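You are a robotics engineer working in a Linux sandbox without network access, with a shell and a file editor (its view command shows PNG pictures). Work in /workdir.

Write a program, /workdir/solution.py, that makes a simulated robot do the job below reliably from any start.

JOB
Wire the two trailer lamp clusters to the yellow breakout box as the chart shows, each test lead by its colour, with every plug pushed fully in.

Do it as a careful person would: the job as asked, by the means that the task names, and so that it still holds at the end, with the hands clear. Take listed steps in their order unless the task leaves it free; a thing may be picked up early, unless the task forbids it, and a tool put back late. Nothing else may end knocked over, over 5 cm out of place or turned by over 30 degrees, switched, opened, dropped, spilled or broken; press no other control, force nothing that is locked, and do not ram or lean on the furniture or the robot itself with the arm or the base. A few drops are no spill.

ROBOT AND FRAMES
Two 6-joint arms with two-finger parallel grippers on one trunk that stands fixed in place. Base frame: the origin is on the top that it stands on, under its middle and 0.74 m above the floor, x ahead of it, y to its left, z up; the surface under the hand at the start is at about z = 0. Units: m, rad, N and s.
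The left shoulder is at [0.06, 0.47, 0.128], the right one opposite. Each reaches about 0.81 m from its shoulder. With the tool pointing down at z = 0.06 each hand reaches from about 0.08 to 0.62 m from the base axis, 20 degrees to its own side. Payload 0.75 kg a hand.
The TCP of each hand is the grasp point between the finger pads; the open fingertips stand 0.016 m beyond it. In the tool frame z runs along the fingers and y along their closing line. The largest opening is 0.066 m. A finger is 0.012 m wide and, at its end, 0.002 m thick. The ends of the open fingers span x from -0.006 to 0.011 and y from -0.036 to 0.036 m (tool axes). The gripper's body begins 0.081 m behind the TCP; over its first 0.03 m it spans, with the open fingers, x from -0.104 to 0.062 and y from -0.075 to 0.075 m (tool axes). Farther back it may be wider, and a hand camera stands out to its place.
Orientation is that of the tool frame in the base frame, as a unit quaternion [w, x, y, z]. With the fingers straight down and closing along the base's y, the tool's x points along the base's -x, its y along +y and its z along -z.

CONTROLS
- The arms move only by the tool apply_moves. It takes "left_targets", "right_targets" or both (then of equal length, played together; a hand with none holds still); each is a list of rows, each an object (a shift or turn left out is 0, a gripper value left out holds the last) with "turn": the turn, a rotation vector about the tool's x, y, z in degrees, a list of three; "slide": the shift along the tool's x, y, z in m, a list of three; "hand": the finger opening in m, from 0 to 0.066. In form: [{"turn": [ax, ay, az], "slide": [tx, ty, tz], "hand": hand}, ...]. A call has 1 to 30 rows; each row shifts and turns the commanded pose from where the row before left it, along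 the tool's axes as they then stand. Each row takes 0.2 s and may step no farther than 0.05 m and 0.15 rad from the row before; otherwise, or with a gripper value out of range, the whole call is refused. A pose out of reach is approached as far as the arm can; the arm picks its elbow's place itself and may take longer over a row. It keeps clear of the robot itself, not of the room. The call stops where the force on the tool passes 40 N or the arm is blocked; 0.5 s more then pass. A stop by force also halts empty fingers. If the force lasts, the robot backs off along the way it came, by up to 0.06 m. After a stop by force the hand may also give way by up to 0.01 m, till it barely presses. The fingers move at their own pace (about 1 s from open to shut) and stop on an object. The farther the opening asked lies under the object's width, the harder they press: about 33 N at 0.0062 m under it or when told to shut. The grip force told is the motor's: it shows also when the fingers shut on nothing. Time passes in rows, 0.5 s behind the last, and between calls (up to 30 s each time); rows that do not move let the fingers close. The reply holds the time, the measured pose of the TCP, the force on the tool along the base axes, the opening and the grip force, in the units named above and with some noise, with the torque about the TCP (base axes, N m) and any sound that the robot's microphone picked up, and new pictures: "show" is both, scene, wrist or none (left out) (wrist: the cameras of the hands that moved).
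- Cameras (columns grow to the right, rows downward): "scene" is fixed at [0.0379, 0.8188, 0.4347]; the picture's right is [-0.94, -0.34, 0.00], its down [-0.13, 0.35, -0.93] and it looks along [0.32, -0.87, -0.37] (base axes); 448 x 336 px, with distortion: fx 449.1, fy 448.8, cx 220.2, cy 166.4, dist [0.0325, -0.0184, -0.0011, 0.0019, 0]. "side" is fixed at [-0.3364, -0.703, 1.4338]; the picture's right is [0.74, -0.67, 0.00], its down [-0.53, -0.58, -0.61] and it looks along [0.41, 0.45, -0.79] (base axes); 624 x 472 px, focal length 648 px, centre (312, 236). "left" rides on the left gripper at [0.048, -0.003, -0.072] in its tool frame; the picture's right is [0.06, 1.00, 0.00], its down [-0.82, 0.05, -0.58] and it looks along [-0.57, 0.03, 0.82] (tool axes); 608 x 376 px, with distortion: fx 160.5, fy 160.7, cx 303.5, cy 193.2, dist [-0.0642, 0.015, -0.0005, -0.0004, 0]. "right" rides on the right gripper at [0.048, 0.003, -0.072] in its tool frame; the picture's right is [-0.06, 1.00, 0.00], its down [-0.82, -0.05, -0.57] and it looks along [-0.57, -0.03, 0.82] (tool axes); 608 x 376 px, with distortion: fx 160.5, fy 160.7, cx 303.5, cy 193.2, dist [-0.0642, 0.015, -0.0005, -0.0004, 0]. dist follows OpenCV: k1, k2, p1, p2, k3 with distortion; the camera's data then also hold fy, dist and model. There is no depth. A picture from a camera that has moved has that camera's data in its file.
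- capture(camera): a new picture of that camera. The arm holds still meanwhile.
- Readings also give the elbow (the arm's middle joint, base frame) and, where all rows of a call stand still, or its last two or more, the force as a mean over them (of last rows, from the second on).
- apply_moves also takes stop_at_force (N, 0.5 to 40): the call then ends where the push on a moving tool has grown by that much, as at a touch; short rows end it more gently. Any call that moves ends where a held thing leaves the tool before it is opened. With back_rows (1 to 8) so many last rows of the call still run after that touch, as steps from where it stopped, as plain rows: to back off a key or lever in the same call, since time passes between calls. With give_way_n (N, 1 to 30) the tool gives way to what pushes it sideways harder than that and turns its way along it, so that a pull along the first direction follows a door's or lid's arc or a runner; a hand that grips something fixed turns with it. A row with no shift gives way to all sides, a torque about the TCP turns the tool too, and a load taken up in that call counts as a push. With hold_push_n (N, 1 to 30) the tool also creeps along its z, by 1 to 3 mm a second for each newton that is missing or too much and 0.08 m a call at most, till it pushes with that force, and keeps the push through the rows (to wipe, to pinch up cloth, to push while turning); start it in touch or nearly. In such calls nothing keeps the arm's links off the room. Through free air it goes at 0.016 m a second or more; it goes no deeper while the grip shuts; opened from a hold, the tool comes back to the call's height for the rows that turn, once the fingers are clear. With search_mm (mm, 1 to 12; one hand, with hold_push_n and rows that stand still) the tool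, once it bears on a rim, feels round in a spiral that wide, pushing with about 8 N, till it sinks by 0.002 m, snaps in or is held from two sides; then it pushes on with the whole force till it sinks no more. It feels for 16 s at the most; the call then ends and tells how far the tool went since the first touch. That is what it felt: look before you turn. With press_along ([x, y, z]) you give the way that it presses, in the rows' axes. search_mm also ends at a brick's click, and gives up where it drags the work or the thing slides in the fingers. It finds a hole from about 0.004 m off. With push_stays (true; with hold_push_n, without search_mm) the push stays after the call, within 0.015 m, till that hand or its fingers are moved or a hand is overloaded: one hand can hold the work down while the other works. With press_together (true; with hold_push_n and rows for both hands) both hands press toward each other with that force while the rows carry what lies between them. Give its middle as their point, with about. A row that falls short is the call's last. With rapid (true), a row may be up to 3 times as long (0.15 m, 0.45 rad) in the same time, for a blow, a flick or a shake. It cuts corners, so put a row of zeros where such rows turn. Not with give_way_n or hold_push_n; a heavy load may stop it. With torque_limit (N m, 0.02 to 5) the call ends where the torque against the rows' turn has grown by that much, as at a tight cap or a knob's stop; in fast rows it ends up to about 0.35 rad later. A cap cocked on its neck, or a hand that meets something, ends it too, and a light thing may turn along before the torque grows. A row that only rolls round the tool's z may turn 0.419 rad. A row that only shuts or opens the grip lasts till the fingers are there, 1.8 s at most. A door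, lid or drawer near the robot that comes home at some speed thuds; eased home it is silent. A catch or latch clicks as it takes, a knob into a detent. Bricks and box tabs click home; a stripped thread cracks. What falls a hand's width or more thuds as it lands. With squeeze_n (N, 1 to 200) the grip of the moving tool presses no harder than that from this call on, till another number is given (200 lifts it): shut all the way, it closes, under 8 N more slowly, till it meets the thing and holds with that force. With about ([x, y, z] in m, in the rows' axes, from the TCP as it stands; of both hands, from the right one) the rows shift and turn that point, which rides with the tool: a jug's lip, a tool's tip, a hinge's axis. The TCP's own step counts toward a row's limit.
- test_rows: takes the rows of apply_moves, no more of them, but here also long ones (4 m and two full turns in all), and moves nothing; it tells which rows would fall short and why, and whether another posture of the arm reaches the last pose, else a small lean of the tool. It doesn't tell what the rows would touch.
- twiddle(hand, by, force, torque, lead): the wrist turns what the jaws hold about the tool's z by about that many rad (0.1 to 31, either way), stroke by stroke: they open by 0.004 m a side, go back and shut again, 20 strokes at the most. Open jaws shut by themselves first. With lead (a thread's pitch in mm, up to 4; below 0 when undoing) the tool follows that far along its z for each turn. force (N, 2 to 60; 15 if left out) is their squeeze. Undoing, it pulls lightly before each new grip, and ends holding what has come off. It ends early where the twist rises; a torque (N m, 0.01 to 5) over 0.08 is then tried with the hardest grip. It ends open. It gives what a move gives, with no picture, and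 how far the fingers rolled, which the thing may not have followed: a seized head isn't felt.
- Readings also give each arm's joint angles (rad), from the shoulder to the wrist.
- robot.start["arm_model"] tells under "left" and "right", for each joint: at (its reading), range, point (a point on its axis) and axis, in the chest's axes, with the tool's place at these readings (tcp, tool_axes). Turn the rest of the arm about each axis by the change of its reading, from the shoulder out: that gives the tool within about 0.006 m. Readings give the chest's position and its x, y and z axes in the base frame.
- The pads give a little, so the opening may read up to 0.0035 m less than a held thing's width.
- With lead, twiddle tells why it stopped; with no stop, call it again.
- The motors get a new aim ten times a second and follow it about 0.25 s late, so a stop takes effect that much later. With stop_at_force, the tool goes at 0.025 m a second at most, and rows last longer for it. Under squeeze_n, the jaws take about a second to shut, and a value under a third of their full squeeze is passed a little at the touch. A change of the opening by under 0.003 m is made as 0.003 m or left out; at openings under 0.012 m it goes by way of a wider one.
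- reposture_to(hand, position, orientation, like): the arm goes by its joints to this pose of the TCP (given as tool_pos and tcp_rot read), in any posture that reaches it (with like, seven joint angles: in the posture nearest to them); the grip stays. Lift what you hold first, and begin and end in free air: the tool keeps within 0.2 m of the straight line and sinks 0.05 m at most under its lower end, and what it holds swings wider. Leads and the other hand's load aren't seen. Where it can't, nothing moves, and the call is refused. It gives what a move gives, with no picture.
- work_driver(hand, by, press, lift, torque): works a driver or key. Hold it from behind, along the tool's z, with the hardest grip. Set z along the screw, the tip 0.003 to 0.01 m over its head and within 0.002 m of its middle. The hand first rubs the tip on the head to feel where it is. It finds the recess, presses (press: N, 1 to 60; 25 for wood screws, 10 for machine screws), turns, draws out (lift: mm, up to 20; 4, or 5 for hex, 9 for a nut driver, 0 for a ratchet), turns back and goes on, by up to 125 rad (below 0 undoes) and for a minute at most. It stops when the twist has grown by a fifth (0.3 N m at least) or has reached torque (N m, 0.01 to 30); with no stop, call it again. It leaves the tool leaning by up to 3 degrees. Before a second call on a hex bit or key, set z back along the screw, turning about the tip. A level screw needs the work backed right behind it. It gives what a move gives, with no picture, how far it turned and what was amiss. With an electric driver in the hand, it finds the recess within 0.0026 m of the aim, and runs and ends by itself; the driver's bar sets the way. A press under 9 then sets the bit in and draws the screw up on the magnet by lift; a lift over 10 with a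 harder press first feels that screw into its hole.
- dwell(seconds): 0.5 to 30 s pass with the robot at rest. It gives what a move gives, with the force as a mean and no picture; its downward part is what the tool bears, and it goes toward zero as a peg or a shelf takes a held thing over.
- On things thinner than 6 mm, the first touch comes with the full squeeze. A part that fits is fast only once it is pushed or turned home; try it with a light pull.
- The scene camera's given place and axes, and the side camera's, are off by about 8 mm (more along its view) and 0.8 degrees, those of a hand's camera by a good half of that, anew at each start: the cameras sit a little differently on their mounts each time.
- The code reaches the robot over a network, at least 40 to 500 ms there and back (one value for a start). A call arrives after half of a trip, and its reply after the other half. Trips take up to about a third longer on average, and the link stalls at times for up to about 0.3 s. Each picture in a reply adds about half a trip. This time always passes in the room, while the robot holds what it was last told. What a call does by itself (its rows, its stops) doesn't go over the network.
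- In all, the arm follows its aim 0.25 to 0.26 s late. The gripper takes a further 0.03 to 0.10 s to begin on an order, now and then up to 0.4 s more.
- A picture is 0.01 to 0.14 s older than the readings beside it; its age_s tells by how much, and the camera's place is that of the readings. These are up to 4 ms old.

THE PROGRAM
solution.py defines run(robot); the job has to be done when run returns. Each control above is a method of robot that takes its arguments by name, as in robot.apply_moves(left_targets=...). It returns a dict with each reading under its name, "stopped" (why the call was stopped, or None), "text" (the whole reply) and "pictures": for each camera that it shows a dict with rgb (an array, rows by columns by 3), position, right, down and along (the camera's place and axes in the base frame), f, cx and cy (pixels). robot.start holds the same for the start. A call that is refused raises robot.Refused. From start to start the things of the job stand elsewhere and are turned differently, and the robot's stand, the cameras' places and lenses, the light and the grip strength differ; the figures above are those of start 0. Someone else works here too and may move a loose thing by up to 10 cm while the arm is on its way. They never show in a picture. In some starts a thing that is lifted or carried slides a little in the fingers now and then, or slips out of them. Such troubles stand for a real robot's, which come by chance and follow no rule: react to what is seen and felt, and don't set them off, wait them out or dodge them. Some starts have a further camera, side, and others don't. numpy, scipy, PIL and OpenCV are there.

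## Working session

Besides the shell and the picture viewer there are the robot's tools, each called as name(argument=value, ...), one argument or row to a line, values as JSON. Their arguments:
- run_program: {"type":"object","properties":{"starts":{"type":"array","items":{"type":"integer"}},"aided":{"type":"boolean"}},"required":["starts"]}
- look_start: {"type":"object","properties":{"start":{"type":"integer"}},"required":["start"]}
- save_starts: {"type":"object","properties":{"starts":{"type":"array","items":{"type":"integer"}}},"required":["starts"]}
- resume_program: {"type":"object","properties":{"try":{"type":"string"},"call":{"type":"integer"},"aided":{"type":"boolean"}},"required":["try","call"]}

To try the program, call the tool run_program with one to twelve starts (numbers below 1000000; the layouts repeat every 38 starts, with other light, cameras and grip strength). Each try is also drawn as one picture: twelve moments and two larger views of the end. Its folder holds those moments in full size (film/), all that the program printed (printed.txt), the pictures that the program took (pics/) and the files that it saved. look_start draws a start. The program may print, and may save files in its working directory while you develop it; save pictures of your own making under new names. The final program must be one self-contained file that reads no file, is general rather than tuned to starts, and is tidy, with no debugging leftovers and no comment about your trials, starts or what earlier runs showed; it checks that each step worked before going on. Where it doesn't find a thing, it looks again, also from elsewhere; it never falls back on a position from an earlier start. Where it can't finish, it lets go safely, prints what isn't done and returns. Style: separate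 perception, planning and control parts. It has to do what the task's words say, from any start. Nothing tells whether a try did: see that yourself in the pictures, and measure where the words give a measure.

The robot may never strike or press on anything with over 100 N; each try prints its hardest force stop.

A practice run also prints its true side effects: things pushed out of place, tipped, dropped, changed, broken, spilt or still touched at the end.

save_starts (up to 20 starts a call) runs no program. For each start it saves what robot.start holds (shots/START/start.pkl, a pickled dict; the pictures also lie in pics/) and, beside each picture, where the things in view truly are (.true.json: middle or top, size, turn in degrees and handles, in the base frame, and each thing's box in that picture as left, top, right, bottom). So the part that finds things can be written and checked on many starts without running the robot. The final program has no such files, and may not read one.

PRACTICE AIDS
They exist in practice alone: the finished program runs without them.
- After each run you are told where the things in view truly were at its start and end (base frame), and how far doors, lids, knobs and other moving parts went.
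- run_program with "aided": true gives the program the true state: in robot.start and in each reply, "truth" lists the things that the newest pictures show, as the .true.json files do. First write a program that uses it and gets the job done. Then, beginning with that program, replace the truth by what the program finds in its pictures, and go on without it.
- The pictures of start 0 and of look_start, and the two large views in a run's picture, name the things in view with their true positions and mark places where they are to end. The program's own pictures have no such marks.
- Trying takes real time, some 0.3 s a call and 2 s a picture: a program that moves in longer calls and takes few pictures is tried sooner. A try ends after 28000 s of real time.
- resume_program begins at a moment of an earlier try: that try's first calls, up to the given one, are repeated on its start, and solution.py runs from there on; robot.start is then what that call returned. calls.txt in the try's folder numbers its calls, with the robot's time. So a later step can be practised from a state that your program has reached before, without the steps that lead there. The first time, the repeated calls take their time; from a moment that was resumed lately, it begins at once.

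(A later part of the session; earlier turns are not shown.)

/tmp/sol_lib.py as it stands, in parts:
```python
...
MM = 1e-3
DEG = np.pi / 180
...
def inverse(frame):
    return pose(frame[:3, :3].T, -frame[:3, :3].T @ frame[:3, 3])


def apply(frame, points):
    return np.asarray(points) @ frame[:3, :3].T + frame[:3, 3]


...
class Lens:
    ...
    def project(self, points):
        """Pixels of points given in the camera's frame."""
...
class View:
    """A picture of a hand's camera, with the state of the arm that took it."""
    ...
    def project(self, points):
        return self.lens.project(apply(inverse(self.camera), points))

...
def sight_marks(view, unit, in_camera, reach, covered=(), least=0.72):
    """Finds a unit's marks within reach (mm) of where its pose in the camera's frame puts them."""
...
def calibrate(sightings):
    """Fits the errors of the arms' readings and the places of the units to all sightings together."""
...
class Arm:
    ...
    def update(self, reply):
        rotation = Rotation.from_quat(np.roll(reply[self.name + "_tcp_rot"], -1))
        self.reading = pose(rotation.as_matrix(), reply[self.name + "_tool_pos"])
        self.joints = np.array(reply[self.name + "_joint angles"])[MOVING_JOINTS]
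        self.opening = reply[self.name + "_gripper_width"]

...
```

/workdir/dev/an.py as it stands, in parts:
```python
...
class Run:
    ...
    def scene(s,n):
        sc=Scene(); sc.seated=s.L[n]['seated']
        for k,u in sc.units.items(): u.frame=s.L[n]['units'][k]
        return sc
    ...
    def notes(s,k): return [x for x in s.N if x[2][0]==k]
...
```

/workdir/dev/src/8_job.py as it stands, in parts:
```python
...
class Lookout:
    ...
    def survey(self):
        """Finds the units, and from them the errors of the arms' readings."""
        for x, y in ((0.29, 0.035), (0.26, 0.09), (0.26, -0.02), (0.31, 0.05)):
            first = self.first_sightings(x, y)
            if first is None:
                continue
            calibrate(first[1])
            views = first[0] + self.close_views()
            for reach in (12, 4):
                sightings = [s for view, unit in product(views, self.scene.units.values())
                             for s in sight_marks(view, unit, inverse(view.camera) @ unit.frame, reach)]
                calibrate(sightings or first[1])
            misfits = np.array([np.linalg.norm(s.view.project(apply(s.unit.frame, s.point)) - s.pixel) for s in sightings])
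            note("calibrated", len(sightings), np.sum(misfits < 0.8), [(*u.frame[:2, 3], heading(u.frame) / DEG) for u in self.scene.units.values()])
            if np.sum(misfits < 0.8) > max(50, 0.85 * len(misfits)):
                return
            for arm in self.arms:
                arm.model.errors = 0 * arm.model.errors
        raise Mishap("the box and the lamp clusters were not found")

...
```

```bash
cd /workdir/dev; cat an.py b2.py b10.py b13.py s9.py; cat x5.py; ls ../runs/029_start9 ../runs/029_start9/film; ls ../shots | wc -l
```

```text
from common import *
import lib,types,sys
S=lib.build('1234567'); from sol import *
np.set_printoptions(precision=1,suppress=True,linewidth=200)
class Run:
    def __init__(s,name):
        s.L,s.N=pickle.load(open(f'/workdir/runs/{name}/log2.pkl','rb')); s.st=s.L[0]['reply']; s.A={h:Arm(s.st,h) for h in('left','right')}
    def arm(s,n,h):
        a=s.A[h]; e=s.L[n]; a.update(e['reply']); a.mount,a.model.errors=e['cal'][h]; a.command=e['cmd'][h]; return a
    def view(s,n,h): return View(s.arm(n,h),cv2.imdecode(s.L[n]['pics'][h],1))
    def rgb(s,n,h): return cv2.imdecode(s.L[n]['pics'][h],1)[::-1,::-1].copy()
    def scene(s,n):
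        sc=Scene(); sc.seated=s.L[n]['seated']
        for k,u in sc.units.items(): u.frame=s.L[n]['units'][k]
        return sc
    def truth(s,n,name): return [t for t in s.L[n]['reply'].get('truth',[]) if t['name']==name]
    def step(s,n): return [x[2] for x in s.N if x[0]<=n and x[2][0]=='STEP'][-1]
    def notes(s,k): return [x for x in s.N if x[2][0]==k]
def rv(A,B): return Rotation.from_matrix(A[:3,:3]@B[:3,:3].T).as_rotvec()/DEG
def tag(im,t): cv2.putText(im,str(t),(5,18),0,0.6,(255,0,255),2); return im
def show(R,items,cols=2,box=None,z=1):
    o=[]
    for n,h in items:
        im=R.rgb(n,h)
        if box: im=im[box[1]:box[3],box[0]:box[2]]
        o.append(tag(cv2.resize(im,None,fx=z,fy=z,interpolation=cv2.INTER_CUBIC),f'{n}{h[0]}'))
    save('a',grid(o,cols))
from an import *
def tframe(t):
    # body frame from truth
    yaw=(t['yaw']+90)*DEG; p=(t['tilt']-90)*DEG
    Rm=turn([0,0,yaw])@turn([0,-p,0]); c=np.array(t['centre'])
    return pose(Rm,c-Rm[:,0]*MM)
def heldtruth(R,n,col,h):
    ts=R.truth(n,col+' plug')
    if not ts: return None
    tool=R.arm(n,h).tool
    t=min(ts,key=lambda t:np.linalg.norm(np.array(t['centre'])-tool[:3,3]))
    return tframe(t) if np.linalg.norm(np.array(t['centre'])-tool[:3,3])<0.04 else None
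if __name__=='__main__':
  for name in sys.argv[1:]:
    R=Run(name); seats={}
    for n,t,w in R.notes('push'):
        st=R.step(n)
        if w[-1]=='SNAP':
            f=heldtruth(R,n+2,st[1],st[2])
            if f is not None: seats[st[3]]=f
    aims=R.notes('aim'); pushes=R.notes('push')
    for (n,t,w) in aims:
        st=R.step(n); p=[x for x in pushes if x[0]>n]
        if st[3] not in seats or not p: continue
        seat=seats[st[3]]; mouth=seat@pose(place=[HALF_BODY,0,0]); s=''
        f0=heldtruth(R,n,st[1],st[2])
        if f0 is None: continue
        held=inverse(R.arm(n,st[2]).tool)@f0
        for k in range(n-1,n+5):
            f=heldtruth(R,k,st[1],st[2])
            if f is None: continue
            e=apply(inverse(mouth)@f,PIN_TIP)/MM; r=apply(inverse(mouth)@R.arm(k,st[2]).tool@held,PIN_TIP)/MM
            s+=' %s%2.0f,%2.0f,%2.0f'%('*' if k==n else '',*e)+('' if k<=n else '[%.0f,%.0f,%.0f]'%tuple(r))
        print(n,st[1][:3],st[2][0],st[3][1].ljust(4),'pitch %3.0f'%(np.arcsin(f0[2,0])/DEG),s,p[0][2][-1],len(p[0][2][1].split()))
from b2 import *
AIMS=np.array([(0, 0), (0, 0), (0, 2), (0, -2), (2, 0), (-2, 0)])
rows=[]
for name in sys.argv[1:]:
    R=Run(name); seats={}
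    for n,t,w in R.notes('push'):
        st=R.step(n)
        if w[-1]=='SNAP':
            f=heldtruth(R,n+2,st[1],st[2])
            if f is not None:
                if abs(wrap(heading(f)))>1.5: f=f@pose(turn([0,0,np.pi]))@pose(place=[-2*MM,0,0])
                seats[st[3]]=f
    last=None
    for (n,t,w) in R.notes('aim'):
        st=R.step(n); k=k+1 if st is last else 0; last=st
        if st[3] not in seats: continue
        f=heldtruth(R,n,st[1],st[2])
        if f is None: continue
        if abs(wrap(heading(f)))>1.5:
            t_=min(R.truth(n,st[1]+' plug'),key=lambda t:np.linalg.norm(np.array(t['centre'])-f[:3,3]))
            f=tframe(dict(t_,yaw=t_['yaw']+180,tilt=t_['tilt']))
        e=apply(inverse(seats[st[3]]@pose(place=[HALF_BODY,0,0]))@f,PIN_TIP)/MM
        est=np.array([-w[1],w[2][1]+AIMS[k][0],w[2][2]+AIMS[k][1]+0.15*w[1]])
        near=[x for x in R.notes('near') if x[0]<n][-1][2]; hold=[x for x in R.notes('hold') if x[0]<n][-1][2]
        if abs(e[0])>6 or abs(e[1])>5: continue
        print(name[-2:],n,st[1][:3],st[2][0],st[3][1].ljust(4),'pitch %3.0f'%(np.arcsin(f[2,0])/DEG),'err',e-est,'near',near[1],near[2],'hold',hold[2])
        rows.append(np.r_[e-est,near[2],hold[2],near[1],np.arcsin(f[2,0])/DEG])
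X=np.array(rows); print('mean',X.mean(0)); print('sd',X.std(0)); m=X[:,8]>0
np.set_printoptions(precision=2)
print('with near',X[m,:3].mean(0),X[m,:3].std(0),'without',(X[m,:3]-X[m,3:6]).mean(0),(X[m,:3]-X[m,3:6]).std(0),'none',X[~m,:3].mean(0),X[~m,:3].std(0))
print(np.corrcoef(X.T)[:3])
from b2 import *
for name in sys.argv[1:]:
    R=Run(name); rows=[]
    for n,t,w in R.notes('grip'):
        st=R.step(n); h=st[2]
        hs=[x for x in R.N if x[0]>n and x[2][0] in('hold','STEP')]
        if not hs or hs[0][2][0]!='hold' or hs[0][2][2] is None or st[1] in('green','black'): continue
        hold=hs[0][2][2]*MM+[2.7*MM,-1*MM]
        hv=[x for x in R.notes('hover') if x[0]<n][-1]; n0=[x for x in R.notes('STEP') if x[0]<n][-1][0]
        place=np.array(st[4])+sum(np.array(x[2][1][1])*MM for x in R.notes('hover') if n0<x[0]<n)
        ts=R.truth(hv[0],st[1]+' plug')
        if not ts: continue
        t0=min((tframe(t) for t in ts),key=lambda f:np.linalg.norm(f[:2,3]-place))
        f=heldtruth(R,n,st[1],h)
        if f is None or abs(hold[0])>0.012: continue
        held=inverse(Grip(st[6][0]*DEG,0,0).on(np.eye(4)))@pose(place=[hold[0],0,hold[1]])
        est=R.arm(n,h).tool@held
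        rows.append((h,st[5],place*100,(place-t0[:2,3])/MM,(est-f)[:3,3]/MM,hold/MM,(f-t0)[:2,3]/MM,st[6][1]))
    for r in sorted(rows,key=lambda r:r[:2]): print(name[-2:],r[0][0],'hd %4.0f'%r[1],'at',r[2],'hover err',r[3],'tool err',r[4],'hold',r[5],'moved',r[6],'tw %.0f'%r[7])
import lib,time; from common import *
S=lib.build('12345678'); from sol import *
import an
for name,ns in (('015_start2',(10,)),('015_start9',(10,)),('015_start20',(10,))):
  R=an.Run(name)
  for n in ns:
    t=time.time(); sc=R.scene(n); found=[]
    for h in('left','right'):
        b=an.BenchView(R.view(n,h),sc.obstacles(3*MM)); sc.benches.append(b); found+=[p for c in CHART for p in b.plugs(c)]
    sc.take_in(found); t1=time.time(); P=an.Planner(sc,list(R.A.values()))
    for c in CHART: print(c,'%.1f'%P.burden(c),[(np.round(s.plug.place*100).tolist(),s.arm.name[0],s.socket,round(s.cost,1),round(s.grip.tilt/DEG),round(s.grip.twist/DEG),None if s.rolls is None else np.round(s.rolls/DEG).tolist()) for s in P.steps_for(c)])
    print(t1-t,time.time()-t1)
def tr(col,near=None):
    ts=[t for t in _LOG[-1]['reply'].get('truth',[]) if t['name']==col+' plug' and t['centre'][2]>0.02]
    if near is not None: ts=sorted(ts,key=lambda t:abs(t['centre'][1]-near))[:1]
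    return ' '.join('%d,%d,%d/%d/%d'%(*np.round(np.array(t['centre'])*1e3),t['yaw'],t['tilt']) for t in ts)
def run(robot):
    robot=_Spy(robot); job=restore(robot,'029_start2',542); rig=job.rig; l,r=rig.arms
    L,N=_pk.load(open('/workdir/runs/029_start2/log2.pkl','rb'))
    held=inverse(Grip(30*DEG,0,0).on(np.eye(4)))@pose(place=[-3.46*MM,0,0.99*MM]); frame=job.scene.units['box'].frame
    push=Push(rig,l,apply(held,PIN_TIP),frame[:3,0]); out=[]
    try:
        for i,f in enumerate([3,3]+[3]*10+[5]*20+[7]*20+[9]*20):
            push.press(f,(i%2)*24*DEG if i>1 else 0)
            if i%4==0 or 'snap' in rig.heard: print(i,f,'%.1f'%(push.advance/MM),tr('brown'),'|',tr('black',0.14),tr('yellow',0.1),_LOG[-1]['reply']['left_force'])
            if 'snap' in rig.heard or push.advance>0.025: print('end',rig.heard); break
    except Mishap as m: print(m)
    _pk.dump((_LOG,_NOTES),open('log2.pkl','wb'))
../runs/029_start9:
calls.txt
film
film.png
log2.pkl
notes.txt
pics
printed.txt
solution.py

../runs/029_start9/film:
00_0s.png
01_61s.png
02_118s.png
03_185s.png
04_291s.png
05_450s.png
06_689s.png
07_850s.png
08_1045s.png
09_1285s.png
10_1664s.png
11_2026s.png
38
```

View /workdir/runs/029_start20/film.png

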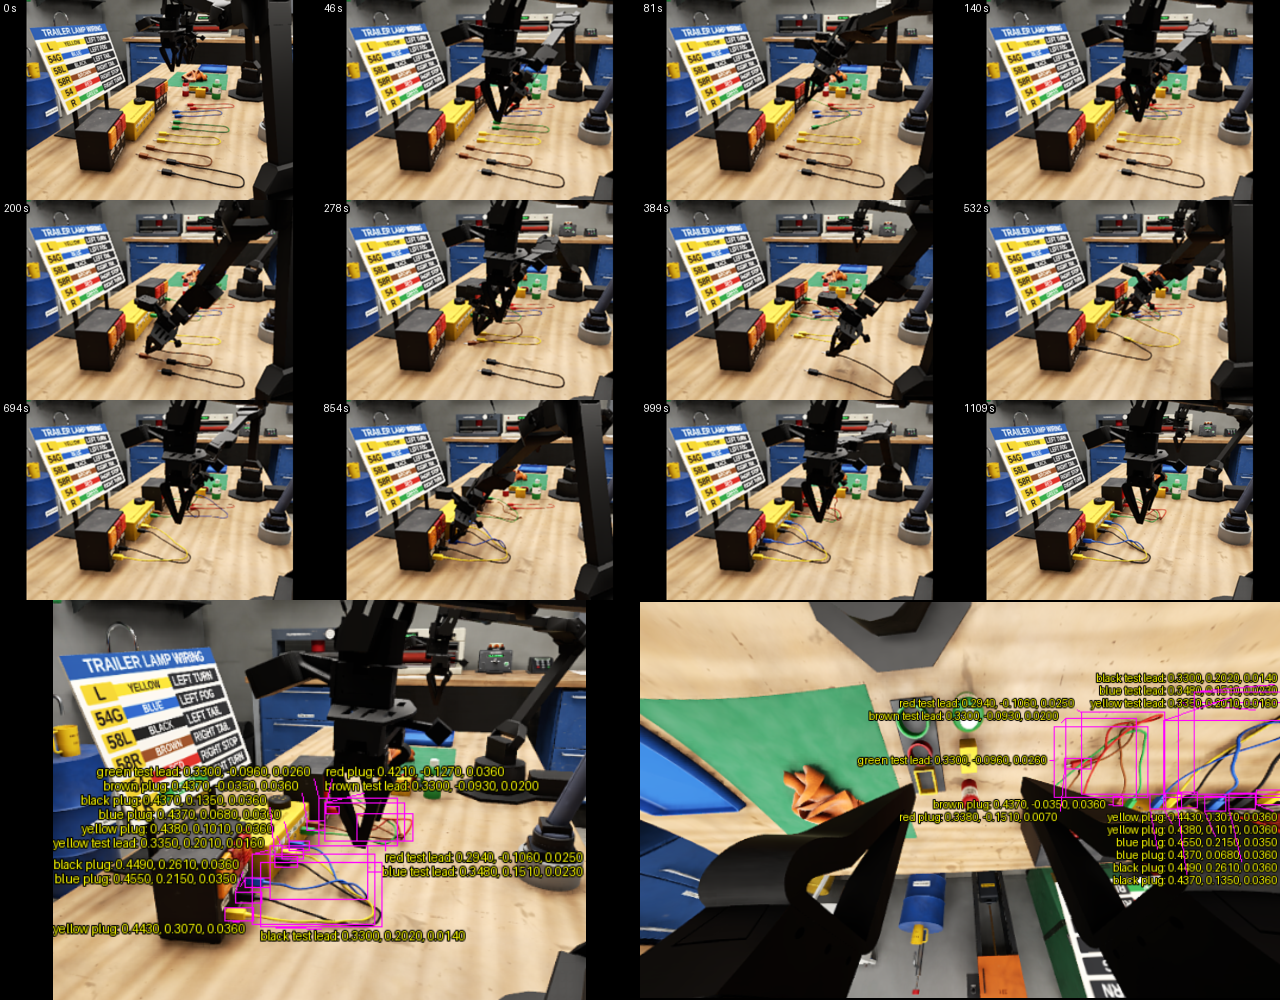

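```bash
cd /workdir/dev; cat b11.py b12.py b6.py b4.py common.py lib.py; grep -E "push|MISHAP|STEP" ../runs/029_start20/notes.txt | cut -c1-220; grep -E "push|MISHAP|STEP" ../runs/029_start2/notes.txt | cut -c1-200 | head -60
```

```text
from b2 import *
o=[]
for name,ns in (('029_start9',[29,819+4,1053]),('029_start2',[289,537]),('029_start20',[67,209,432,639])):
    R=Run(name)
    for n in ns:
        n=min((x[0] for x in R.notes('near')),key=lambda k:abs(k-n)); st=R.step(n); h=st[2]
        v=R.view(n,h); u=R.scene(n).units[st[3][0]]
        im=cv2.resize(v.rgb,None,fx=3,fy=3,interpolation=cv2.INTER_CUBIC); im[cv2.resize(v.clear,None,fx=3,fy=3)==0]+=20
        for m,(a,z,_,_) in u.marks.items():
            p=v.project(apply(u.frame,on_face(a,z)))*3+1; cv2.circle(im,tuple(p.astype(int)),2,(0,255,255),-1)
        im=im[::-1,::-1][330:720,650:1170].copy(); o.append(tag(im,f'{n} {st[3][1]}'))
save('a',grid(o,3))
from b2 import *
o=[]
items=eval(sys.argv[1])
for name,ns in items:
    R=Run(name)
    for n in ns:
        st=R.step(n); h=st[2]; v=R.view(n,h)
        codes=BenchView(v,[]).all_codes
        im=cv2.resize(v.rgb,None,fx=4,fy=4,interpolation=cv2.INTER_CUBIC)
        m=cv2.resize((codes==CODE[st[1]]).astype(np.uint8),None,fx=4,fy=4,interpolation=cv2.INTER_NEAREST)
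        cs,_=cv2.findContours(m,cv2.RETR_LIST,cv2.CHAIN_APPROX_NONE); cv2.drawContours(im,cs,-1,(0,255,255),1)
        im=im[::-1,::-1][620:1000,1070:1370].copy()
        f=heldtruth(R,n,st[1],h); p='' if f is None else 'p%.0f'%((np.arcsin(f[2,0])-np.arcsin((v.tool@inverse(Grip(st[6][0]*DEG,0,0).on(np.eye(4))))[2,0]))/DEG)
        hold=[x for x in R.notes('hold') if x[0]==n][0][2][2]
        o.append(tag(im,f'{n} {p} {hold}'))
save('a',grid(o,5))
from b2 import *
# top-down mosaics before each step
def top(R,n,res=1.5*MM,z=0.012):
    ns=[k for k in range(n,max(n-8,0),-1) if len(R.L[k]['pics'])==2]
    k=min(x for x in ns if all(len(R.L[j]['pics'])==2 for j in range(x,n+1)))
    yc=R.L[n]['units']['box'][1,3]
    ys=np.arange(yc+0.37,yc-0.37,-res); xs=np.arange(0.5,0.08,-res)
    P=np.stack([*np.meshgrid(xs,ys,indexing='ij'),np.full((len(xs),len(ys)),z)],-1)
    acc=np.zeros(P.shape,np.float32); best=np.zeros(P.shape[:2])
    for j in (k,k+1):
        if j>n: continue
        for h in('left','right'):
            v=R.view(j,h); px=v.project(P); ok=sample(v.clear,px,cv2.INTER_NEAREST)>0
            d=np.linalg.norm(P-v.camera[:3,3],axis=-1); w=ok/d**3
            m=w>best; acc[m]=sample(v.image,px)[m]; best[m]=w[m]
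    return np.clip(acc,0,255).astype(np.uint8)
if __name__=='__main__':
    R=Run(sys.argv[1]); st=R.notes('STEP'); sel=eval(sys.argv[2]) if len(sys.argv)>2 else range(min(len(st),15)); o=[]
    for i in sel:
        if i>=len(st): break
        n,t,w=st[i]; im=top(R,n); yc=R.L[n]['units']['box'][1,3]
        cv2.circle(im,(int((yc+0.37-w[4][1])/1.5e-3),int((0.5-w[4][0])/1.5e-3)),20,(255,0,255),1)
        o.append(tag(im,f'{i}:{n} {w[1]} {w[2][0]} {w[3][1] if w[3] else None}'))
    save('a',grid(o,3))
from b2 import *
R=Run(sys.argv[1]); items=[]
for a in sys.argv[2:]:
    items.append((int(a[:-1]),{'l':'left','r':'right'}[a[-1]]))
show(R,items,cols=2,box=(90,20,520,300),z=1.6)
import pickle, json, numpy as np, cv2, glob, os
def start(i): return pickle.load(open(f'/workdir/shots/{i}/start.pkl','rb'))
def truth(i):
    out={}
    L=[]
    for f in glob.glob(f'/workdir/shots/{i}/pics/*.true.json'):
        for t in json.load(open(f))['things']:
            k=(t['name'],tuple(t['centre']) if 'centre' in t else None)
            if k not in out: out[k]=t
    return list(out.values())
def save(name,rgb,s=1,interp=cv2.INTER_CUBIC):
    if s!=1: rgb=cv2.resize(rgb,None,fx=s,fy=s,interpolation=interp)
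    cv2.imwrite(f'/workdir/view/{name}.png',rgb[...,::-1] if rgb.ndim==3 else rgb)
def grid(ims,cols):
    h=max(i.shape[0] for i in ims); w=max(i.shape[1] for i in ims)
    rows=(len(ims)+cols-1)//cols
    o=np.zeros((rows*h,cols*w,3),np.uint8)
    for k,i in enumerate(ims):
        if i.ndim==2: i=np.dstack([i]*3)
        o[k//cols*h:k//cols*h+i.shape[0],k%cols*w:k%cols*w+i.shape[1]]=i
    return o
def load(run):
    d=glob.glob(f'/workdir/runs/{run:03d}_*')[0]
    return pickle.load(open(d+'/log.pkl','rb'))
def crop(L,i,c,x0,y0,w,h,s):
    im=L[i][2]['pictures'][c]['rgb']
    if c in('left','right'): im=im[::-1,::-1]
    im=cv2.resize(im[y0:y0+h,x0:x0+w],None,fx=s,fy=s,interpolation=cv2.INTER_CUBIC); cv2.putText(im,f'{i}{c}',(5,20),0,0.7,(255,0,255),2); return im
import glob,types,sys
def build(parts='12345'):
    src=''.join(open(f).read() for f in sorted(glob.glob('/workdir/dev/src/*.py')) if f.split('/')[-1][0] in parts)
    m=types.ModuleType('sol'); sys.modules['sol']=m; open('/tmp/sol_lib.py','w').write(src); exec(compile(src,'/tmp/sol_lib.py','exec'),m.__dict__); return m
11 t40 STEP green right (right,TURN) (0.352,-0.021) 8 (30,0,0) (-0,24) 1.67 0
43 t75 push -2.9 3:-2.8 6:-2.4 6:3.9 6:10.4 SNAP
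50 t97 STEP green right (box,R) (0.345,0.022) 46 (30,0,0) (-0,-24) -4 0
76 t131 push -3.1 3:-3.1 6:-3.0 6:-3.1 6:-3.1 MISS
98 t152 push -3.2 3:-3.2 6:-3.2 6:-3.3 6:-3.2 MISS
123 t178 push -1.5 3:-1.5 6:1.0 6:5.6 6:6.2 8:7.1 8:7.4 9:8.3 10:9.0 10:9.7 10:10.6 SNAP
128 t189 STEP brown left (box,58R) (0.392,0.241) -5 (38,0,0) (0,24) 1.6 0
176 t244 push -2.7 3:-2.2 6:-0.3 6:3.4 6:3.7 8:7.1 8:5.8 9:8.0 10:7.0 10:8.6 10:7.4 11:9.6 12:8.5 12:11.0 12:9.9 SNAP
181 t254 STEP brown right (right,TAIL) (0.391,0.16) 25 (38,20,0) (-0,-24) -3.42 0.0115
183 t261 MISHAP the brown plug was not where it could be gripped
185 t268 STEP brown right (right,TAIL) (0.392,0.16) 24 (38,40,0) (-0,-24) -1.22 0.00418
231 t322 push -1.0 3:0.9 6:3.5 6:4.2 6:4.6 8:4.8 8:5.4 9:5.5 10:6.2 10:6.5 10:7.2 11:7.5 12:8.4 12:9.0 12:9.7 13:10.4 14:11.5 SNAP
237 t333 STEP black left (box,58L) (0.301,0.247) 1 (30,0,0) (0,-24) 0.539 0
261 t361 MISHAP the black plug is not held well
263 t368 STEP black left (box,58L) (0.273,0.246) 0 (30,0,0) (0,-24) -4 0
303 t414 push 0.5 3:1.0 6:1.8 6:3.9 6:6.8 8:6.0 8:7.9 9:7.3 10:8.5 10:8.5 10:9.7 11:9.4 12:11.0 SNAP
308 t425 STEP black left (left,TAIL) (0.293,0.291) 62 (30,0,0) (0,-24) -4 0
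340 t463 push 0.6 3:1.5 6:2.0 6:4.9 6:9.2 8:8.8 8:12.8 9:13.0 SNAP
346 t474 STEP yellow left (left,TURN) (0.387,0.11) 3 (30,0,0) (0,-24) 0.0627 0.00313
372 t504 MISHAP the yellow plug is not held well
374 t511 STEP yellow left (box,L) (0.357,0.089) 4 (30,0,0) (0,24) -4 0
404 t548 push -0.4 3:1.9 6:3.0 6:8.2 6:7.6 8:10.6 8:10.1 9:13.5 SNAP
410 t558 STEP yellow left (left,TURN) (0.374,0.137) -14 (30,0,0) (0,-24) -3.85 0.00731
444 t594 push -4.8 3:-4.8 6:-4.9 6:-5.6 6:-4.7 MISS
464 t613 push -3.2 3:-3.2 6:-3.3 6:-3.9 6:-3.0 MISS
486 t635 push -1.2 3:0.2 6:1.1 6:1.6 6:4.1 8:4.6 8:7.7 SNAP
491 t644 STEP blue right (box,54G) (0.379,-0.129) 27 (30,0,0) (-10,-32) 1.74 0.0784
509 t666 MISHAP a cord is caught
515 t679 STEP blue right (box,54G) (0.357,-0.143) 19 (30,0,0) (-10,-32) -2.2 0.0815
537 t703 MISHAP a cord is caught
539 t708 STEP blue right (box,54G) (0.351,-0.087) 16 (30,0,0) (-10,-32) -0.11 0.111
562 t737 MISHAP a cord is caught
567 t750 STEP blue right (box,54G) (0.325,-0.144) 4 (30,0,0) (-10,-32) -0.0637 0.188
611 t798 push -1.8 3:-1.9 6:-1.9 6:-2.0 6:2.7 8:4.3 8:4.7 9:4.7 10:5.3 10:5.5 10:6.7 11:7.0 12:7.8 12:8.4 12:9.4 13:10.1 14:11.8 SNAP
616 t807 STEP blue left (left,FOG) (0.28,-0.121) -79 (30,0,0) (0,-24) -3.25 0.0376
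648 t842 push -2.9 3:-2.8 6:-2.9 6:-3.5 6:-2.4 MISS
677 t872 push -2.1 3:-2.1 6:-2.1 6:2.0 6:4.9 8:4.9 8:6.5 9:6.3 10:7.7 10:7.7 10:9.0 11:8.9 SNAP
682 t881 STEP red right (right,STOP) (0.335,-0.232) 25 (30,0,0) (-0,24) 1 0.0502
713 t915 push 0.5 3:1.0 6:2.0 6:5.6 6:8.4 8:9.7 8:12.5 SNAP
718 t922 STEP red right (box,54) (0.34,-0.196) -79 (30,0,0) (-0,-24) -2.54 0.0731
744 t954 MISHAP the red plug is not held well
746 t960 STEP red right (box,54) (0.334,-0.17) -85 (30,0,0) (-0,-24) -2.52 0.0742
748 t964 MISHAP the red plug was not where it could be gripped
750 t970 STEP red left (box,54) (0.336,-0.173) -85 (38,0,0) (0,24) 1.44 0.0721
752 t976 MISHAP the red plug was not where it could be gripped
754 t981 STEP red right (box,54) (0.337,-0.172) -83 (30,20,0) (-0,-24) 4.4 0.102
779 t1010 MISHAP the red plug is not held well
781 t1015 STEP red left (box,54) (0.339,-0.14) -84 (30,0,0) (0,24) -1.43 0.129
783 t1020 MISHAP the red plug was not where it could be gripped
785 t1025 STEP red left (box,54) (0.339,-0.14) -83 (38,0,0) (0,24) 0.591 0.13
787 t1031 MISHAP the red plug was not where it could be gripped
789 t1036 STEP red left (box,54) (0.338,-0.141) -85 (30,20,0) (0,24) 2.73 0.119
791 t1041 MISHAP the red plug was not where it could be gripped
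793 t1046 STEP red left (box,54) (0.339,-0.141) -84 (38,20,0) (0,24) 4.92 0.129
795 t1050 MISHAP the red plug was not where it could be gripped
799 t1059 STEP red left (box,54) (0.338,-0.135) -85 (30,40,0) (0,24) 6.7 0.1
813 t1078 MISHAP the grip on the red plug is not clean
11 t40 STEP black left (box,58L) (0.382,0.304) 39 (30,0,0) (0,-24) 2.85 0
43 t78 push -2.4 3:-2.4 6:-2.3 6:-2.2 6:-2.3 MISS
66 t103 push -1.8 3:-1.7 6:-1.6 6:3.9 6:7.4 8:8.6 8:9.6 9:10.9 SNAP
72 t115 STEP black left (left,TAIL) (0.35,0.343) 40 (30,0,0) (0,-24) -4 0
108 t161 push -1.7 3:-1.7 6:-1.6 6:3.0 6:7.2 8:7.2 8:8.4 9:8.6 10:10.1 10:10.4 10:12.1 SNAP
113 t172 STEP yellow left (left,TURN) (0.33,0.122) 4 (30,0,0) (0,-24) 1.79 0
150 t213 push -4.7 3:-4.0 6:-3.4 6:-0.8 6:9.6 8:19.3 MISS
181 t254 MISHAP stopped in row 1 (left hand): the force on the tool passed its limit at 40 N (the readings are from after the stop); the commanded pose is now the measured one
185 t265 STEP yellow left (box,L) (0.297,0.082) -52 (30,0,0) (0,24) -4 0
222 t313 push 0.2 3:4.3 6:5.7 6:13.1 6:12.9 8:15.0 8:14.7 9:15.7 10:15.4 10:16.8 10:16.5 11:17.5 12:17.5 12:19.4 MISS
247 t346 MISHAP the yellow plug is not held well
249 t354 STEP yellow left (box,L) (0.341,0.062) -44 (30,0,0) (0,24) -4 0
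269 t383 MISHAP the yellow plug is not held well
271 t391 STEP yellow left (box,L) (0.318,0.086) -45 (30,20,0) (0,24) -1.65 0
298 t426 push -2.6 3:-2.5 6:-2.5 6:-2.0 6:-2.3 MISS
318 t446 push -2.7 3:-2.6 6:-2.5 6:-2.2 6:-2.7 MISS
346 t478 push -0.5 3:0.8 6:3.6 6:7.4 6:6.8 8:8.0 8:7.9 9:9.2 10:9.0 10:10.7 10:11.3 11:14.6 12:14.9 SNAP
351 t489 STEP yellow left (left,TURN) (0.306,0.0445) -71 (30,0,0) (0,-24) -4 0
381 t527 MISHAP the left unit was not where it had been
383 t535 STEP yellow left (left,TURN) (0.291,0.0715) -69 (30,20,0) (0,-24) -1.65 0
410 t569 MISHAP the yellow plug is not held well
412 t577 STEP yellow left (left,TURN) (0.285,0.1) -70 (30,20,0) (0,-24) -1.65 0
415 t587 MISHAP the yellow plug was not where it could be gripped
417 t595 STEP yellow left (left,TURN) (0.284,0.0995) -70 (30,-20,0) (0,-24) 0.349 0
420 t607 MISHAP the yellow plug was not where it could be gripped
422 t615 STEP yellow left (left,TURN) (0.284,0.0995) -70 (38,-20,0) (0,-24) 2.35 0
425 t629 MISHAP the yellow plug was not where it could be gripped
427 t637 STEP green right (right,TURN) (0.363,-0.0295) 2 (30,0,0) (-0,24) 3.08 0
465 t684 push -1.5 3:-1.5 6:-0.9 6:4.5 6:6.3 8:7.3 8:7.9 9:8.6 10:8.7 10:9.3 10:9.9 11:10.8 SNAP
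471 t695 STEP green left (box,R) (0.364,0.0151) 38 (30,0,0) (0,24) -4 0
506 t739 push -0.2 3:0.3 6:0.4 6:8.6 6:9.1 8:10.2 8:10.8 9:11.8 10:12.2 10:13.6 10:14.0 SNAP
511 t749 STEP brown left (box,58R) (0.344,0.259) 40 (30,0,0) (0,24) 2.23 0
558 t805 push -0.5 3:-0.5 6:-0.4 6:0.3 6:2.7 8:3.6 8:3.7 9:4.5 10:5.3 10:7.1 10:8.0 11:11.0 12:12.5 12:15.0 12:15.7 13:18.7 14:19.7 MISS
592 t847 push 1.1 3:2.6 6:3.9 6:5.6 6:5.9 8:7.6 8:7.6 9:9.6 10:10.2 10:12.1 10:12.7 11:15.5 12:15.9 12:18.7 12:19.1 MISS
608 t867 MISHAP the brown plug is not held well
610 t873 STEP brown left (box,58R) (0.311,0.242) 17 (30,0,0) (0,24) -1.97 0.101
629 t896 MISHAP a cord is caught
631 t902 STEP brown left (box,58R) (0.285,0.237) 20 (30,0,0) (0,24) -2.79 0.0606
666 t941 push 0.9 3:12.3 6:13.8 6:17.7 6:18.5 8:20.1 MISS
698 t979 push -0.1 3:4.1 6:5.2 6:11.1 6:12.2 8:13.2 8:13.9 9:15.2 10:15.5 10:16.2 10:16.9 11:17.8 12:18.9 12:20.1 MISS
718 t1005 MISHAP the brown plug is not held well
723 t1022 STEP brown left (box,58R) (0.252,0.229) 16 (38,0,0) (0,24) -4 0
772 t1077 push 0.9 3:2.6 6:3.7 6:7.3 6:8.8 8:10.6 8:11.3 9:11.5 10:12.3 10:12.5 10:13.1 11:13.4 12:14.3 12:14.7 12:16.4 SNAP
780 t1097 STEP brown right (right,TAIL) (0.384,0.125) 52 (30,0,0) (-0,24) -2.73 0.0637
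799 t1121 MISHAP a cord is caught
801 t1127 STEP brown right (right,TAIL) (0.37,0.111) 77 (38,0,0) (-0,24) -0.934 0.0533
826 t1159 MISHAP stopped in row 2 (right hand): the force on the tool passed its limit at 40 N (the readings are from after the stop); the commanded pose is now the measured one
830 t1168 STEP yellow left (left,TURN) (0.339,0.0285) -33 (30,0,0) (0,-24) -0.958 0.00209
843 t1189 MISHAP the grip on the yellow plug is not clean
845 t1195 STEP yellow left (left,TURN) (0.315,0.0164) -64 (30,0,0) (0,-24) -3.98 0.00104
871 t1226 MISHAP stopped in row 13 (left hand): the force on the tool passed its limit at 44 N (the readings are from after the stop); the commanded pose is now the measured one
881 t1253 STEP blue left (box,54G) (0.374,-0.112) 0 (30,-40,0) (0,24) 0.761 0.00313
910 t1286 MISHAP the blue plug is not held well
916 t1306 STEP blue left (box,54G) (0.354,-0.0631) -62 (30,40,0) (0,24) -1.8 0
918 t1315 MISHAP the blue plug was not where it could be gripped
924 t1334 STEP blue left (box,54G) (0.354,-0.0636) -62 (30,40,0) (0,24) 0.198 0
926 t1343 MISHAP the blue plug was not where it could be gripped
932 t1362 STEP blue left (box,54G) (0.344,-0.11) -63 (30,0,0) (0,24) 0.681 0.234
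987 t1426 push 1.0 3:3.7 6:7.6 6:9.1 6:10.2 8:11.4 8:11.9 9:12.3 10:12.2 10:12.9 10:12.7 11:13.5 12:13.8 12:14.9 12:15.0 13:16.0 14:16.1 14:16.9 14:17.5 14:18.2 14:18.8 14:19.7 MISS
1007 t1452 MISHAP the blue plug is not held well
```

```bash
cd /workdir/dev; python b11.py; python b10.py 029_start2 029_start9 029_start20 | tail -52 | cut -c1-150
```

```text
t2 38 bla l 58L  pitch   0 err [ 3.  -0.4 -0.9] near 0 [0. 0. 0.] hold [-0.8  0.4]
t2 58 bla l 58L  pitch   0 err [ 3.   0.6 -0.5] near 0 [0. 0. 0.] hold [-0.8  0.4]
t2 97 bla l TAIL pitch   0 err [ 3.5 -0.1 -1.2] near 2 [ 0.1 -0.9  1.2] hold [-0.9 -0.3]
t2 293 yel l L    pitch   0 err [ 2.   0.8 -3.2] near 0 [0. 0. 0.] hold [-6.1  2.8]
t2 313 yel l L    pitch   0 err [ 2.   1.4 -2.9] near 0 [0. 0. 0.] hold [-6.   2.6]
t2 333 yel l L    pitch   1 err [ 1.   1.8 -3. ] near 0 [0. 0. 0.] hold [-6.   2.6]
t2 757 bro l 58R  pitch   0 err [-1.5  0.5  1.9] near 0 [0. 0. 0.] hold [-1.6 -0.5]
t2 1291 red r STOP pitch   1 err [ 4.  -0.1 -0.5] near 2 [0.  0.8 0.9] hold [-3.1  0.8]
t9 33 yel l L    pitch   1 err [ 3.   0.4 -2.3] near 0 [0. 0. 0.] hold [-5.   0.2]
t9 52 yel l L    pitch   1 err [ 2.  -0.2 -1.5] near 0 [0. 0. 0.] hold [-4.3 -0.6]
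t9 100 yel l TURN pitch   1 err [ 3.  -0.7 -1.4] near 1 [-0.  -0.3  0.2] hold [-4.2 -1. ]
t9 145 yel l TURN pitch  -1 err [ 2.5 -0.1 -1.8] near 1 [0.1 0.3 0.1] hold [-2.8 -2.9]
t9 181 yel l L    pitch   0 err [ 2.5  1.  -1.3] near 0 [0. 0. 0.] hold [-6.3 -3.2]
t9 827 blu l 54G  pitch   1 err [ 1.   0.4 -0.8] near 0 [0. 0. 0.] hold [-1.3  0.9]
t9 923 red l 54   pitch   1 err [ 3.7  0.2 -3.7] near 0 [0. 0. 0.] hold [0.3 0.1]
t9 966 red l 54   pitch   1 err [ 3.1 -0.5 -1.7] near 0 [0. 0. 0.] hold [-6.1 -4.2]
t9 1018 red r STOP pitch  -1 err [ 2.2 -1.8 -2.8] near 0 [0. 0. 0.] hold [-0.4 -4.9]
t9 1057 red l 54   pitch   1 err [ 4.   0.4 -2.1] near 0 [0. 0. 0.] hold [-4.8 -0.8]
t9 1104 red l 54   pitch  -2 err [ 1.5  0.2 -1.6] near 0 [0. 0. 0.] hold [-3.3 -1.7]
t9 1122 red l 54   pitch  -2 err [ 2.  -0.2 -1.7] near 0 [0. 0. 0.] hold [-3.8 -1.3]
t9 1170 bro l 58R  pitch   0 err [ 1.  -0.   0.7] near 0 [0. 0. 0.] hold [-1.5 -1.1]
t9 1281 blu l FOG  pitch   3 err [ 3.9 -0.2  0.5] near 0 [0. 0. 0.] hold [-5.4  0.5]
20 161 bro l 58R  pitch   1 err [ 3.5  1.7 -0.3] near 1 [0.  2.1 1.1] hold [-3.  -0.2]
20 214 bro r TAIL pitch   2 err [ 5.5 -1.2  2. ] near 0 [0. 0. 0.] hold [ 3.7 -1.9]
20 290 bla l 58L  pitch   1 err [ 3.5  0.5 -1.2] near 2 [ 0.1 -0.2  0.2] hold [-1.1  0.8]
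20 332 bla l TAIL pitch   0 err [-0.7 -0.4  1.3] near 2 [ 0.1 -0.4  0.8] hold [ 1.1 -1.2]
20 396 yel l L    pitch   0 err [ 1.  -0.4 -0.7] near 1 [ 0.1 -0.4  1.1] hold [-6.2  1. ]
20 439 yel l TURN pitch   0 err [ 2.  -0.1 -2.3] near 1 [0.1 0.5 1. ] hold [-2.9  0.2]
20 459 yel l TURN pitch   0 err [ 3.3  0.  -2.2] near 2 [0.  1.1 1.2] hold [-2.1 -1.2]
20 479 yel l TURN pitch   5 err [ 4.2  0.1 -0.5] near 2 [0.1 0.9 1.7] hold [-4.7  1.1]
20 594 blu r 54G  pitch   3 err [ 4.  -0.7  0. ] near 1 [-0.1  0.2 -1.1] hold [-4.1 -1.2]
20 643 blu l FOG  pitch   2 err [ 4.   0.5 -0.9] near 0 [0. 0. 0.] hold [-7.  -1.5]
20 665 blu l FOG  pitch   1 err [ 3.3  0.4 -0.9] near 0 [0. 0. 0.] hold [-7.  -1.5]
20 706 red r STOP pitch   1 err [ 1.9 -0.8 -0.9] near 3 [-1.1  0.8 -1.1] hold [ 0.8 -1.4]
mean [ 2.6  0.1 -1.1 -0.   0.1  0.2 -3.1 -0.5  0.6  0.6]
sd [1.4 0.7 1.3 0.2 0.5 0.6 2.6 1.7 0.9 1.3]
with near [ 2.74 -0.08 -0.89] [1.35 0.62 0.95] without [ 2.78 -0.42 -1.44] [1.35 0.66 1.31] none [ 2.48  0.19 -1.28] [1.44 0.78 1.51]
[[ 1.   -0.15 -0.09  0.06  0.23  0.05 -0.04 -0.09  0.07  0.51]
 [-0.15  1.   -0.24  0.2   0.23  0.13 -0.44  0.56 -0.2  -0.01]
 [-0.09 -0.24  1.   -0.01  0.01  0.04  0.36 -0.13  0.16  0.28]]
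```

View /workdir/view/a.png

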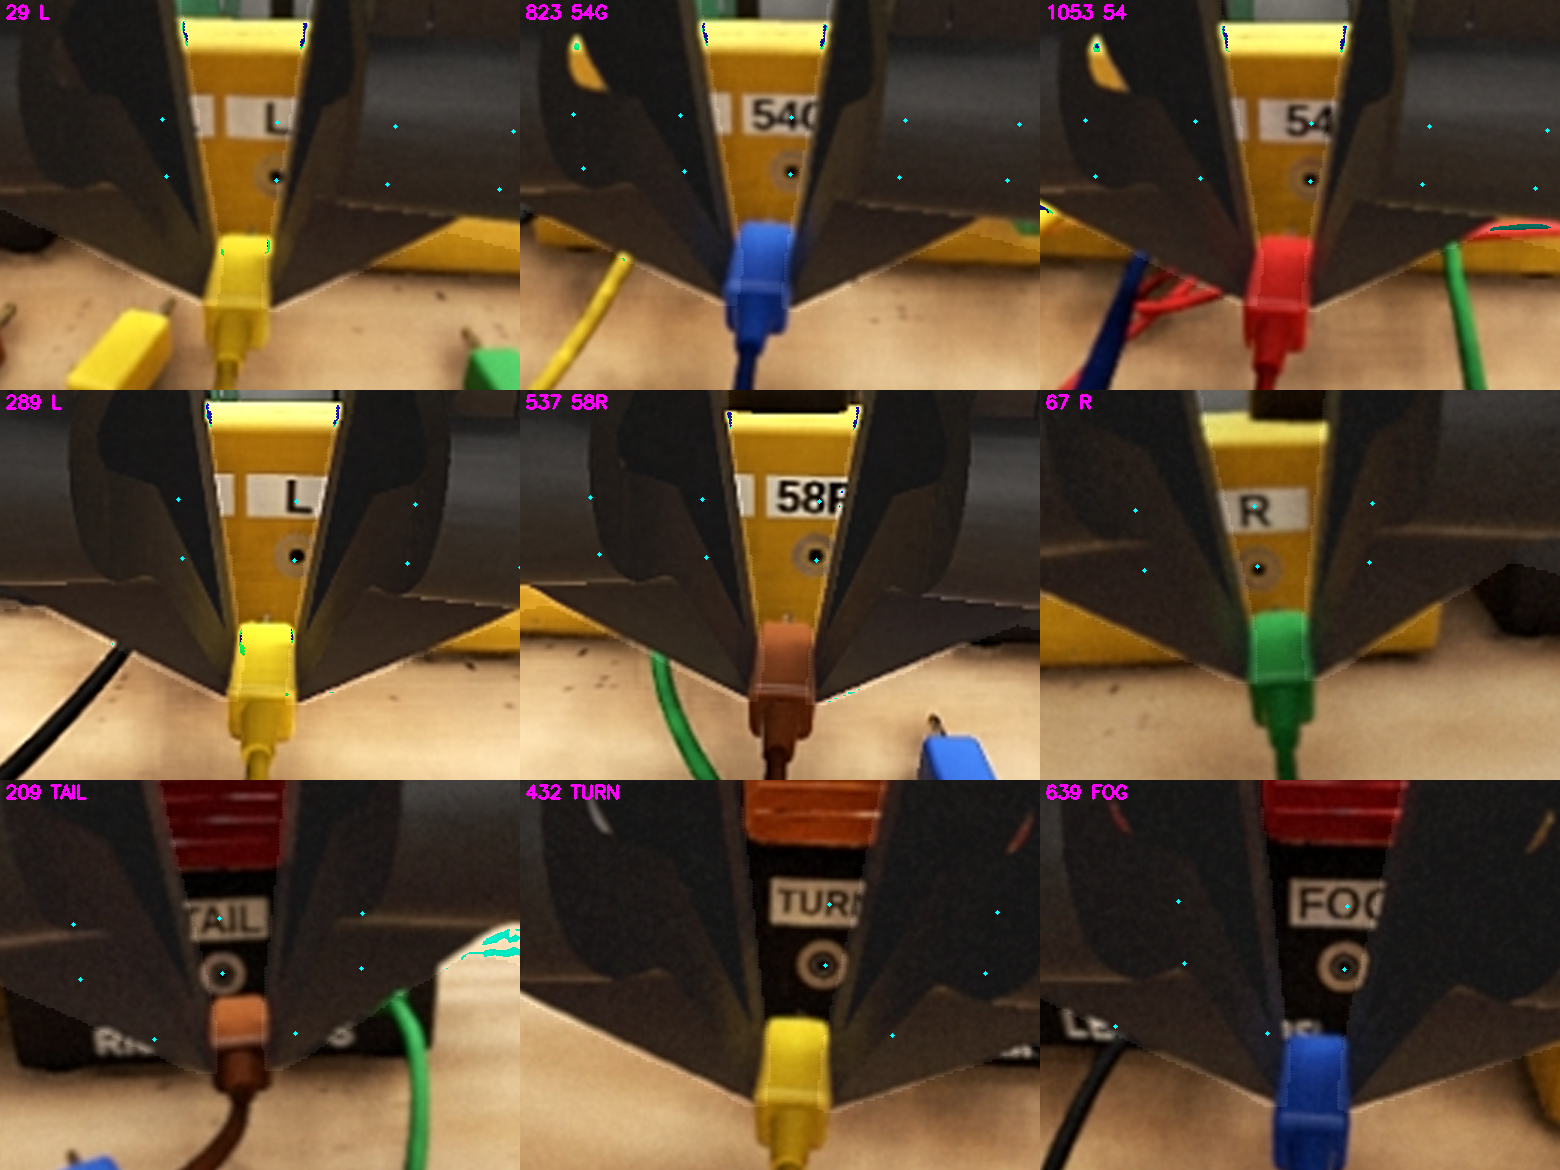

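```bash
cd /workdir/dev; cat > c1.py <<'E'
from b2 import *
import sol
name=sys.argv[1]; R=Run(name)
n0=R.notes('calibrated')[-1][0]
units=R.scene(n0+1).units
cal=R.L[n0+1]['cal']
views=[]
hov={x[0] for x in R.notes('hover')}
stop=int(sys.argv[2])
for n in range(7,stop):
    for h in R.L[n]['pics']:
        if n>n0+2 and n not in hov: continue
        a=R.A[h]; a.update(R.L[n]['reply']); a.mount,a.model.errors=cal[h]
        v=View(a,cv2.imdecode(R.L[n]['pics'][h],1)); v.n=n; v.joints=a.joints.copy(); v.h=h
        v.s=[s for u in units.values() for s in sight_marks(v,u,inverse(v.camera)@u.frame,12,R.L[n]['seated'])]
        views.append(v)
def rep():
    for v in views:
        if len(v.s)<2: continue
        e=np.array([v.project(apply(s.unit.frame,s.point))-s.pixel for s in v.s]); t=v.tool
        print(v.n,v.h[0],'yaw %4.0f'%(np.arctan2(-t[0,1],t[1,1])/DEG),'n',len(v.s),'med',np.median(e,0),'z %.1f'%((t-v.reading)[2,3]/MM))
rep(); calibrate([s for v in views for s in v.s]); print(); rep()
E
python c1.py 029_start20 800 > /tmp/o.txt; awk -v RS= '{print > "/tmp/p" NR}' /tmp/o.txt; paste /tmp/p1 <(cut -d' ' -f4- /tmp/p2 | sed 's/.*med/med/'); grep -A1 -E "STEP" ../runs/029_start20/notes.txt | grep -B1 -E "hover" | tail -32 | cut -c1-110 | grep -v '^--'
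```

```text
7 r yaw    1 n 27 med [0. 0.] z 3.4	med [ 0.1 -0. ] z 3.3
7 l yaw   -1 n 25 med [0. 0.] z -1.6	med [ 0.  -0.2] z -1.2
8 r yaw    0 n 26 med [-0. -0.] z 3.3	med [0.1 0. ] z 3.1
8 l yaw    9 n 16 med [-0.  0.] z -1.4	med [-0.3  0.1] z -1.0
9 r yaw   -5 n 18 med [-0. -0.] z 2.9	med [-0.3 -0.1] z 3.0
9 l yaw    0 n 25 med [ 0. -0.] z -1.5	med [0.1 0. ] z -1.4
10 r yaw   -0 n 17 med [0.9 0.4] z 1.8	med [-0.1 -0. ] z 3.1
10 l yaw   -0 n 25 med [1.7 1.2] z 0.8	med [-0.  0.] z 0.4
11 r yaw   -0 n 6 med [0.7 1.5] z -1.8	med [0.  0.1] z 1.9
11 l yaw    0 n 7 med [1.5 1.1] z 3.4	med [0.  0.2] z 1.4
12 r yaw    8 n 8 med [-0.1  0.9] z 1.4	med [ 0.2 -0.1] z 2.8
51 r yaw   46 n 10 med [-3.1  0.9] z 1.1	med [-0.7 -0.2] z 2.7
129 l yaw   -5 n 6 med [-0.5 -0.6] z 0.1	med [-0.3 -0. ] z 0.3
182 r yaw   45 n 9 med [-1.7  0.6] z 2.4	med [0.2 0.1] z 3.0
186 r yaw   64 n 8 med [-3.   0.3] z 1.8	med [ 0.1 -0.1] z 2.6
238 l yaw    1 n 8 med [0.6 0.1] z 0.4	med [0.  0.1] z 0.6
264 l yaw    0 n 10 med [0.6 0.1] z 0.3	med [0.1 0.1] z 0.5
309 l yaw   62 n 2 med [7.9 2.8] z -1.0	med [0.  0.1] z -1.1
347 l yaw    3 n 4 med [ 0.7 -0.3] z 0.3	med [ 0.1 -0.1] z -0.3
375 l yaw    4 n 6 med [ 0.7 -0.1] z 0.0	med [-0. -0.] z -0.5
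411 l yaw  -14 n 6 med [-0.1 -0.1] z 1.3	med [ 0.  -0.1] z 1.1
492 r yaw   27 n 4 med [-1.4  0.8] z 1.3	med [-0.2 -0.5] z 2.9
516 r yaw   19 n 4 med [2.6 4.9] z 1.4	med [3.5 3.7] z 2.9
540 r yaw   16 n 6 med [-0.5  1.3] z 1.3	med [0.  0.1] z 2.8
568 r yaw    4 n 2 med [6.  4.3] z 1.3	med [6.1 3.2] z 2.9
683 r yaw   25 n 3 med [1.9 2.9] z 1.7	med [2.8 1.7] z 3.3
616 t807 STEP blue left (left,FOG) (0.28,-0.121) -79 (30,0,0) (0,-24) -3.25 0.0376
617 t811 hover (0.921,(6,-1),0)
682 t881 STEP red right (right,STOP) (0.335,-0.232) 25 (30,0,0) (-0,24) 1 0.0502
683 t884 hover (0.87,(-1.5,0.5),-1)
718 t922 STEP red right (box,54) (0.34,-0.196) -79 (30,0,0) (-0,-24) -2.54 0.0731
719 t926 hover (0.802,(-4,-4.5),-1)
746 t960 STEP red right (box,54) (0.334,-0.17) -85 (30,0,0) (-0,-24) -2.52 0.0742
747 t964 hover None
750 t970 STEP red left (box,54) (0.336,-0.173) -85 (38,0,0) (0,24) 1.44 0.0721
751 t974 hover None
754 t981 STEP red right (box,54) (0.337,-0.172) -83 (30,20,0) (-0,-24) 4.4 0.102
755 t985 hover (0.632,(-3.5,-2.5),6)
781 t1015 STEP red left (box,54) (0.339,-0.14) -84 (30,0,0) (0,24) -1.43 0.129
782 t1019 hover (0.588,(-2,-13.5),64)
785 t1025 STEP red left (box,54) (0.339,-0.14) -83 (38,0,0) (0,24) 0.591 0.13
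786 t1029 hover (0.502,(2,-23),160)
789 t1036 STEP red left (box,54) (0.338,-0.141) -85 (30,20,0) (0,24) 2.73 0.119
790 t1040 hover None
793 t1046 STEP red left (box,54) (0.339,-0.141) -84 (38,20,0) (0,24) 4.92 0.129
794 t1049 hover (0.574,(7,-16.5),60)
799 t1059 STEP red left (box,54) (0.338,-0.135) -85 (30,40,0) (0,24) 6.7 0.1
800 t1063 hover (0.656,(11.5,-9.5),-14)
```

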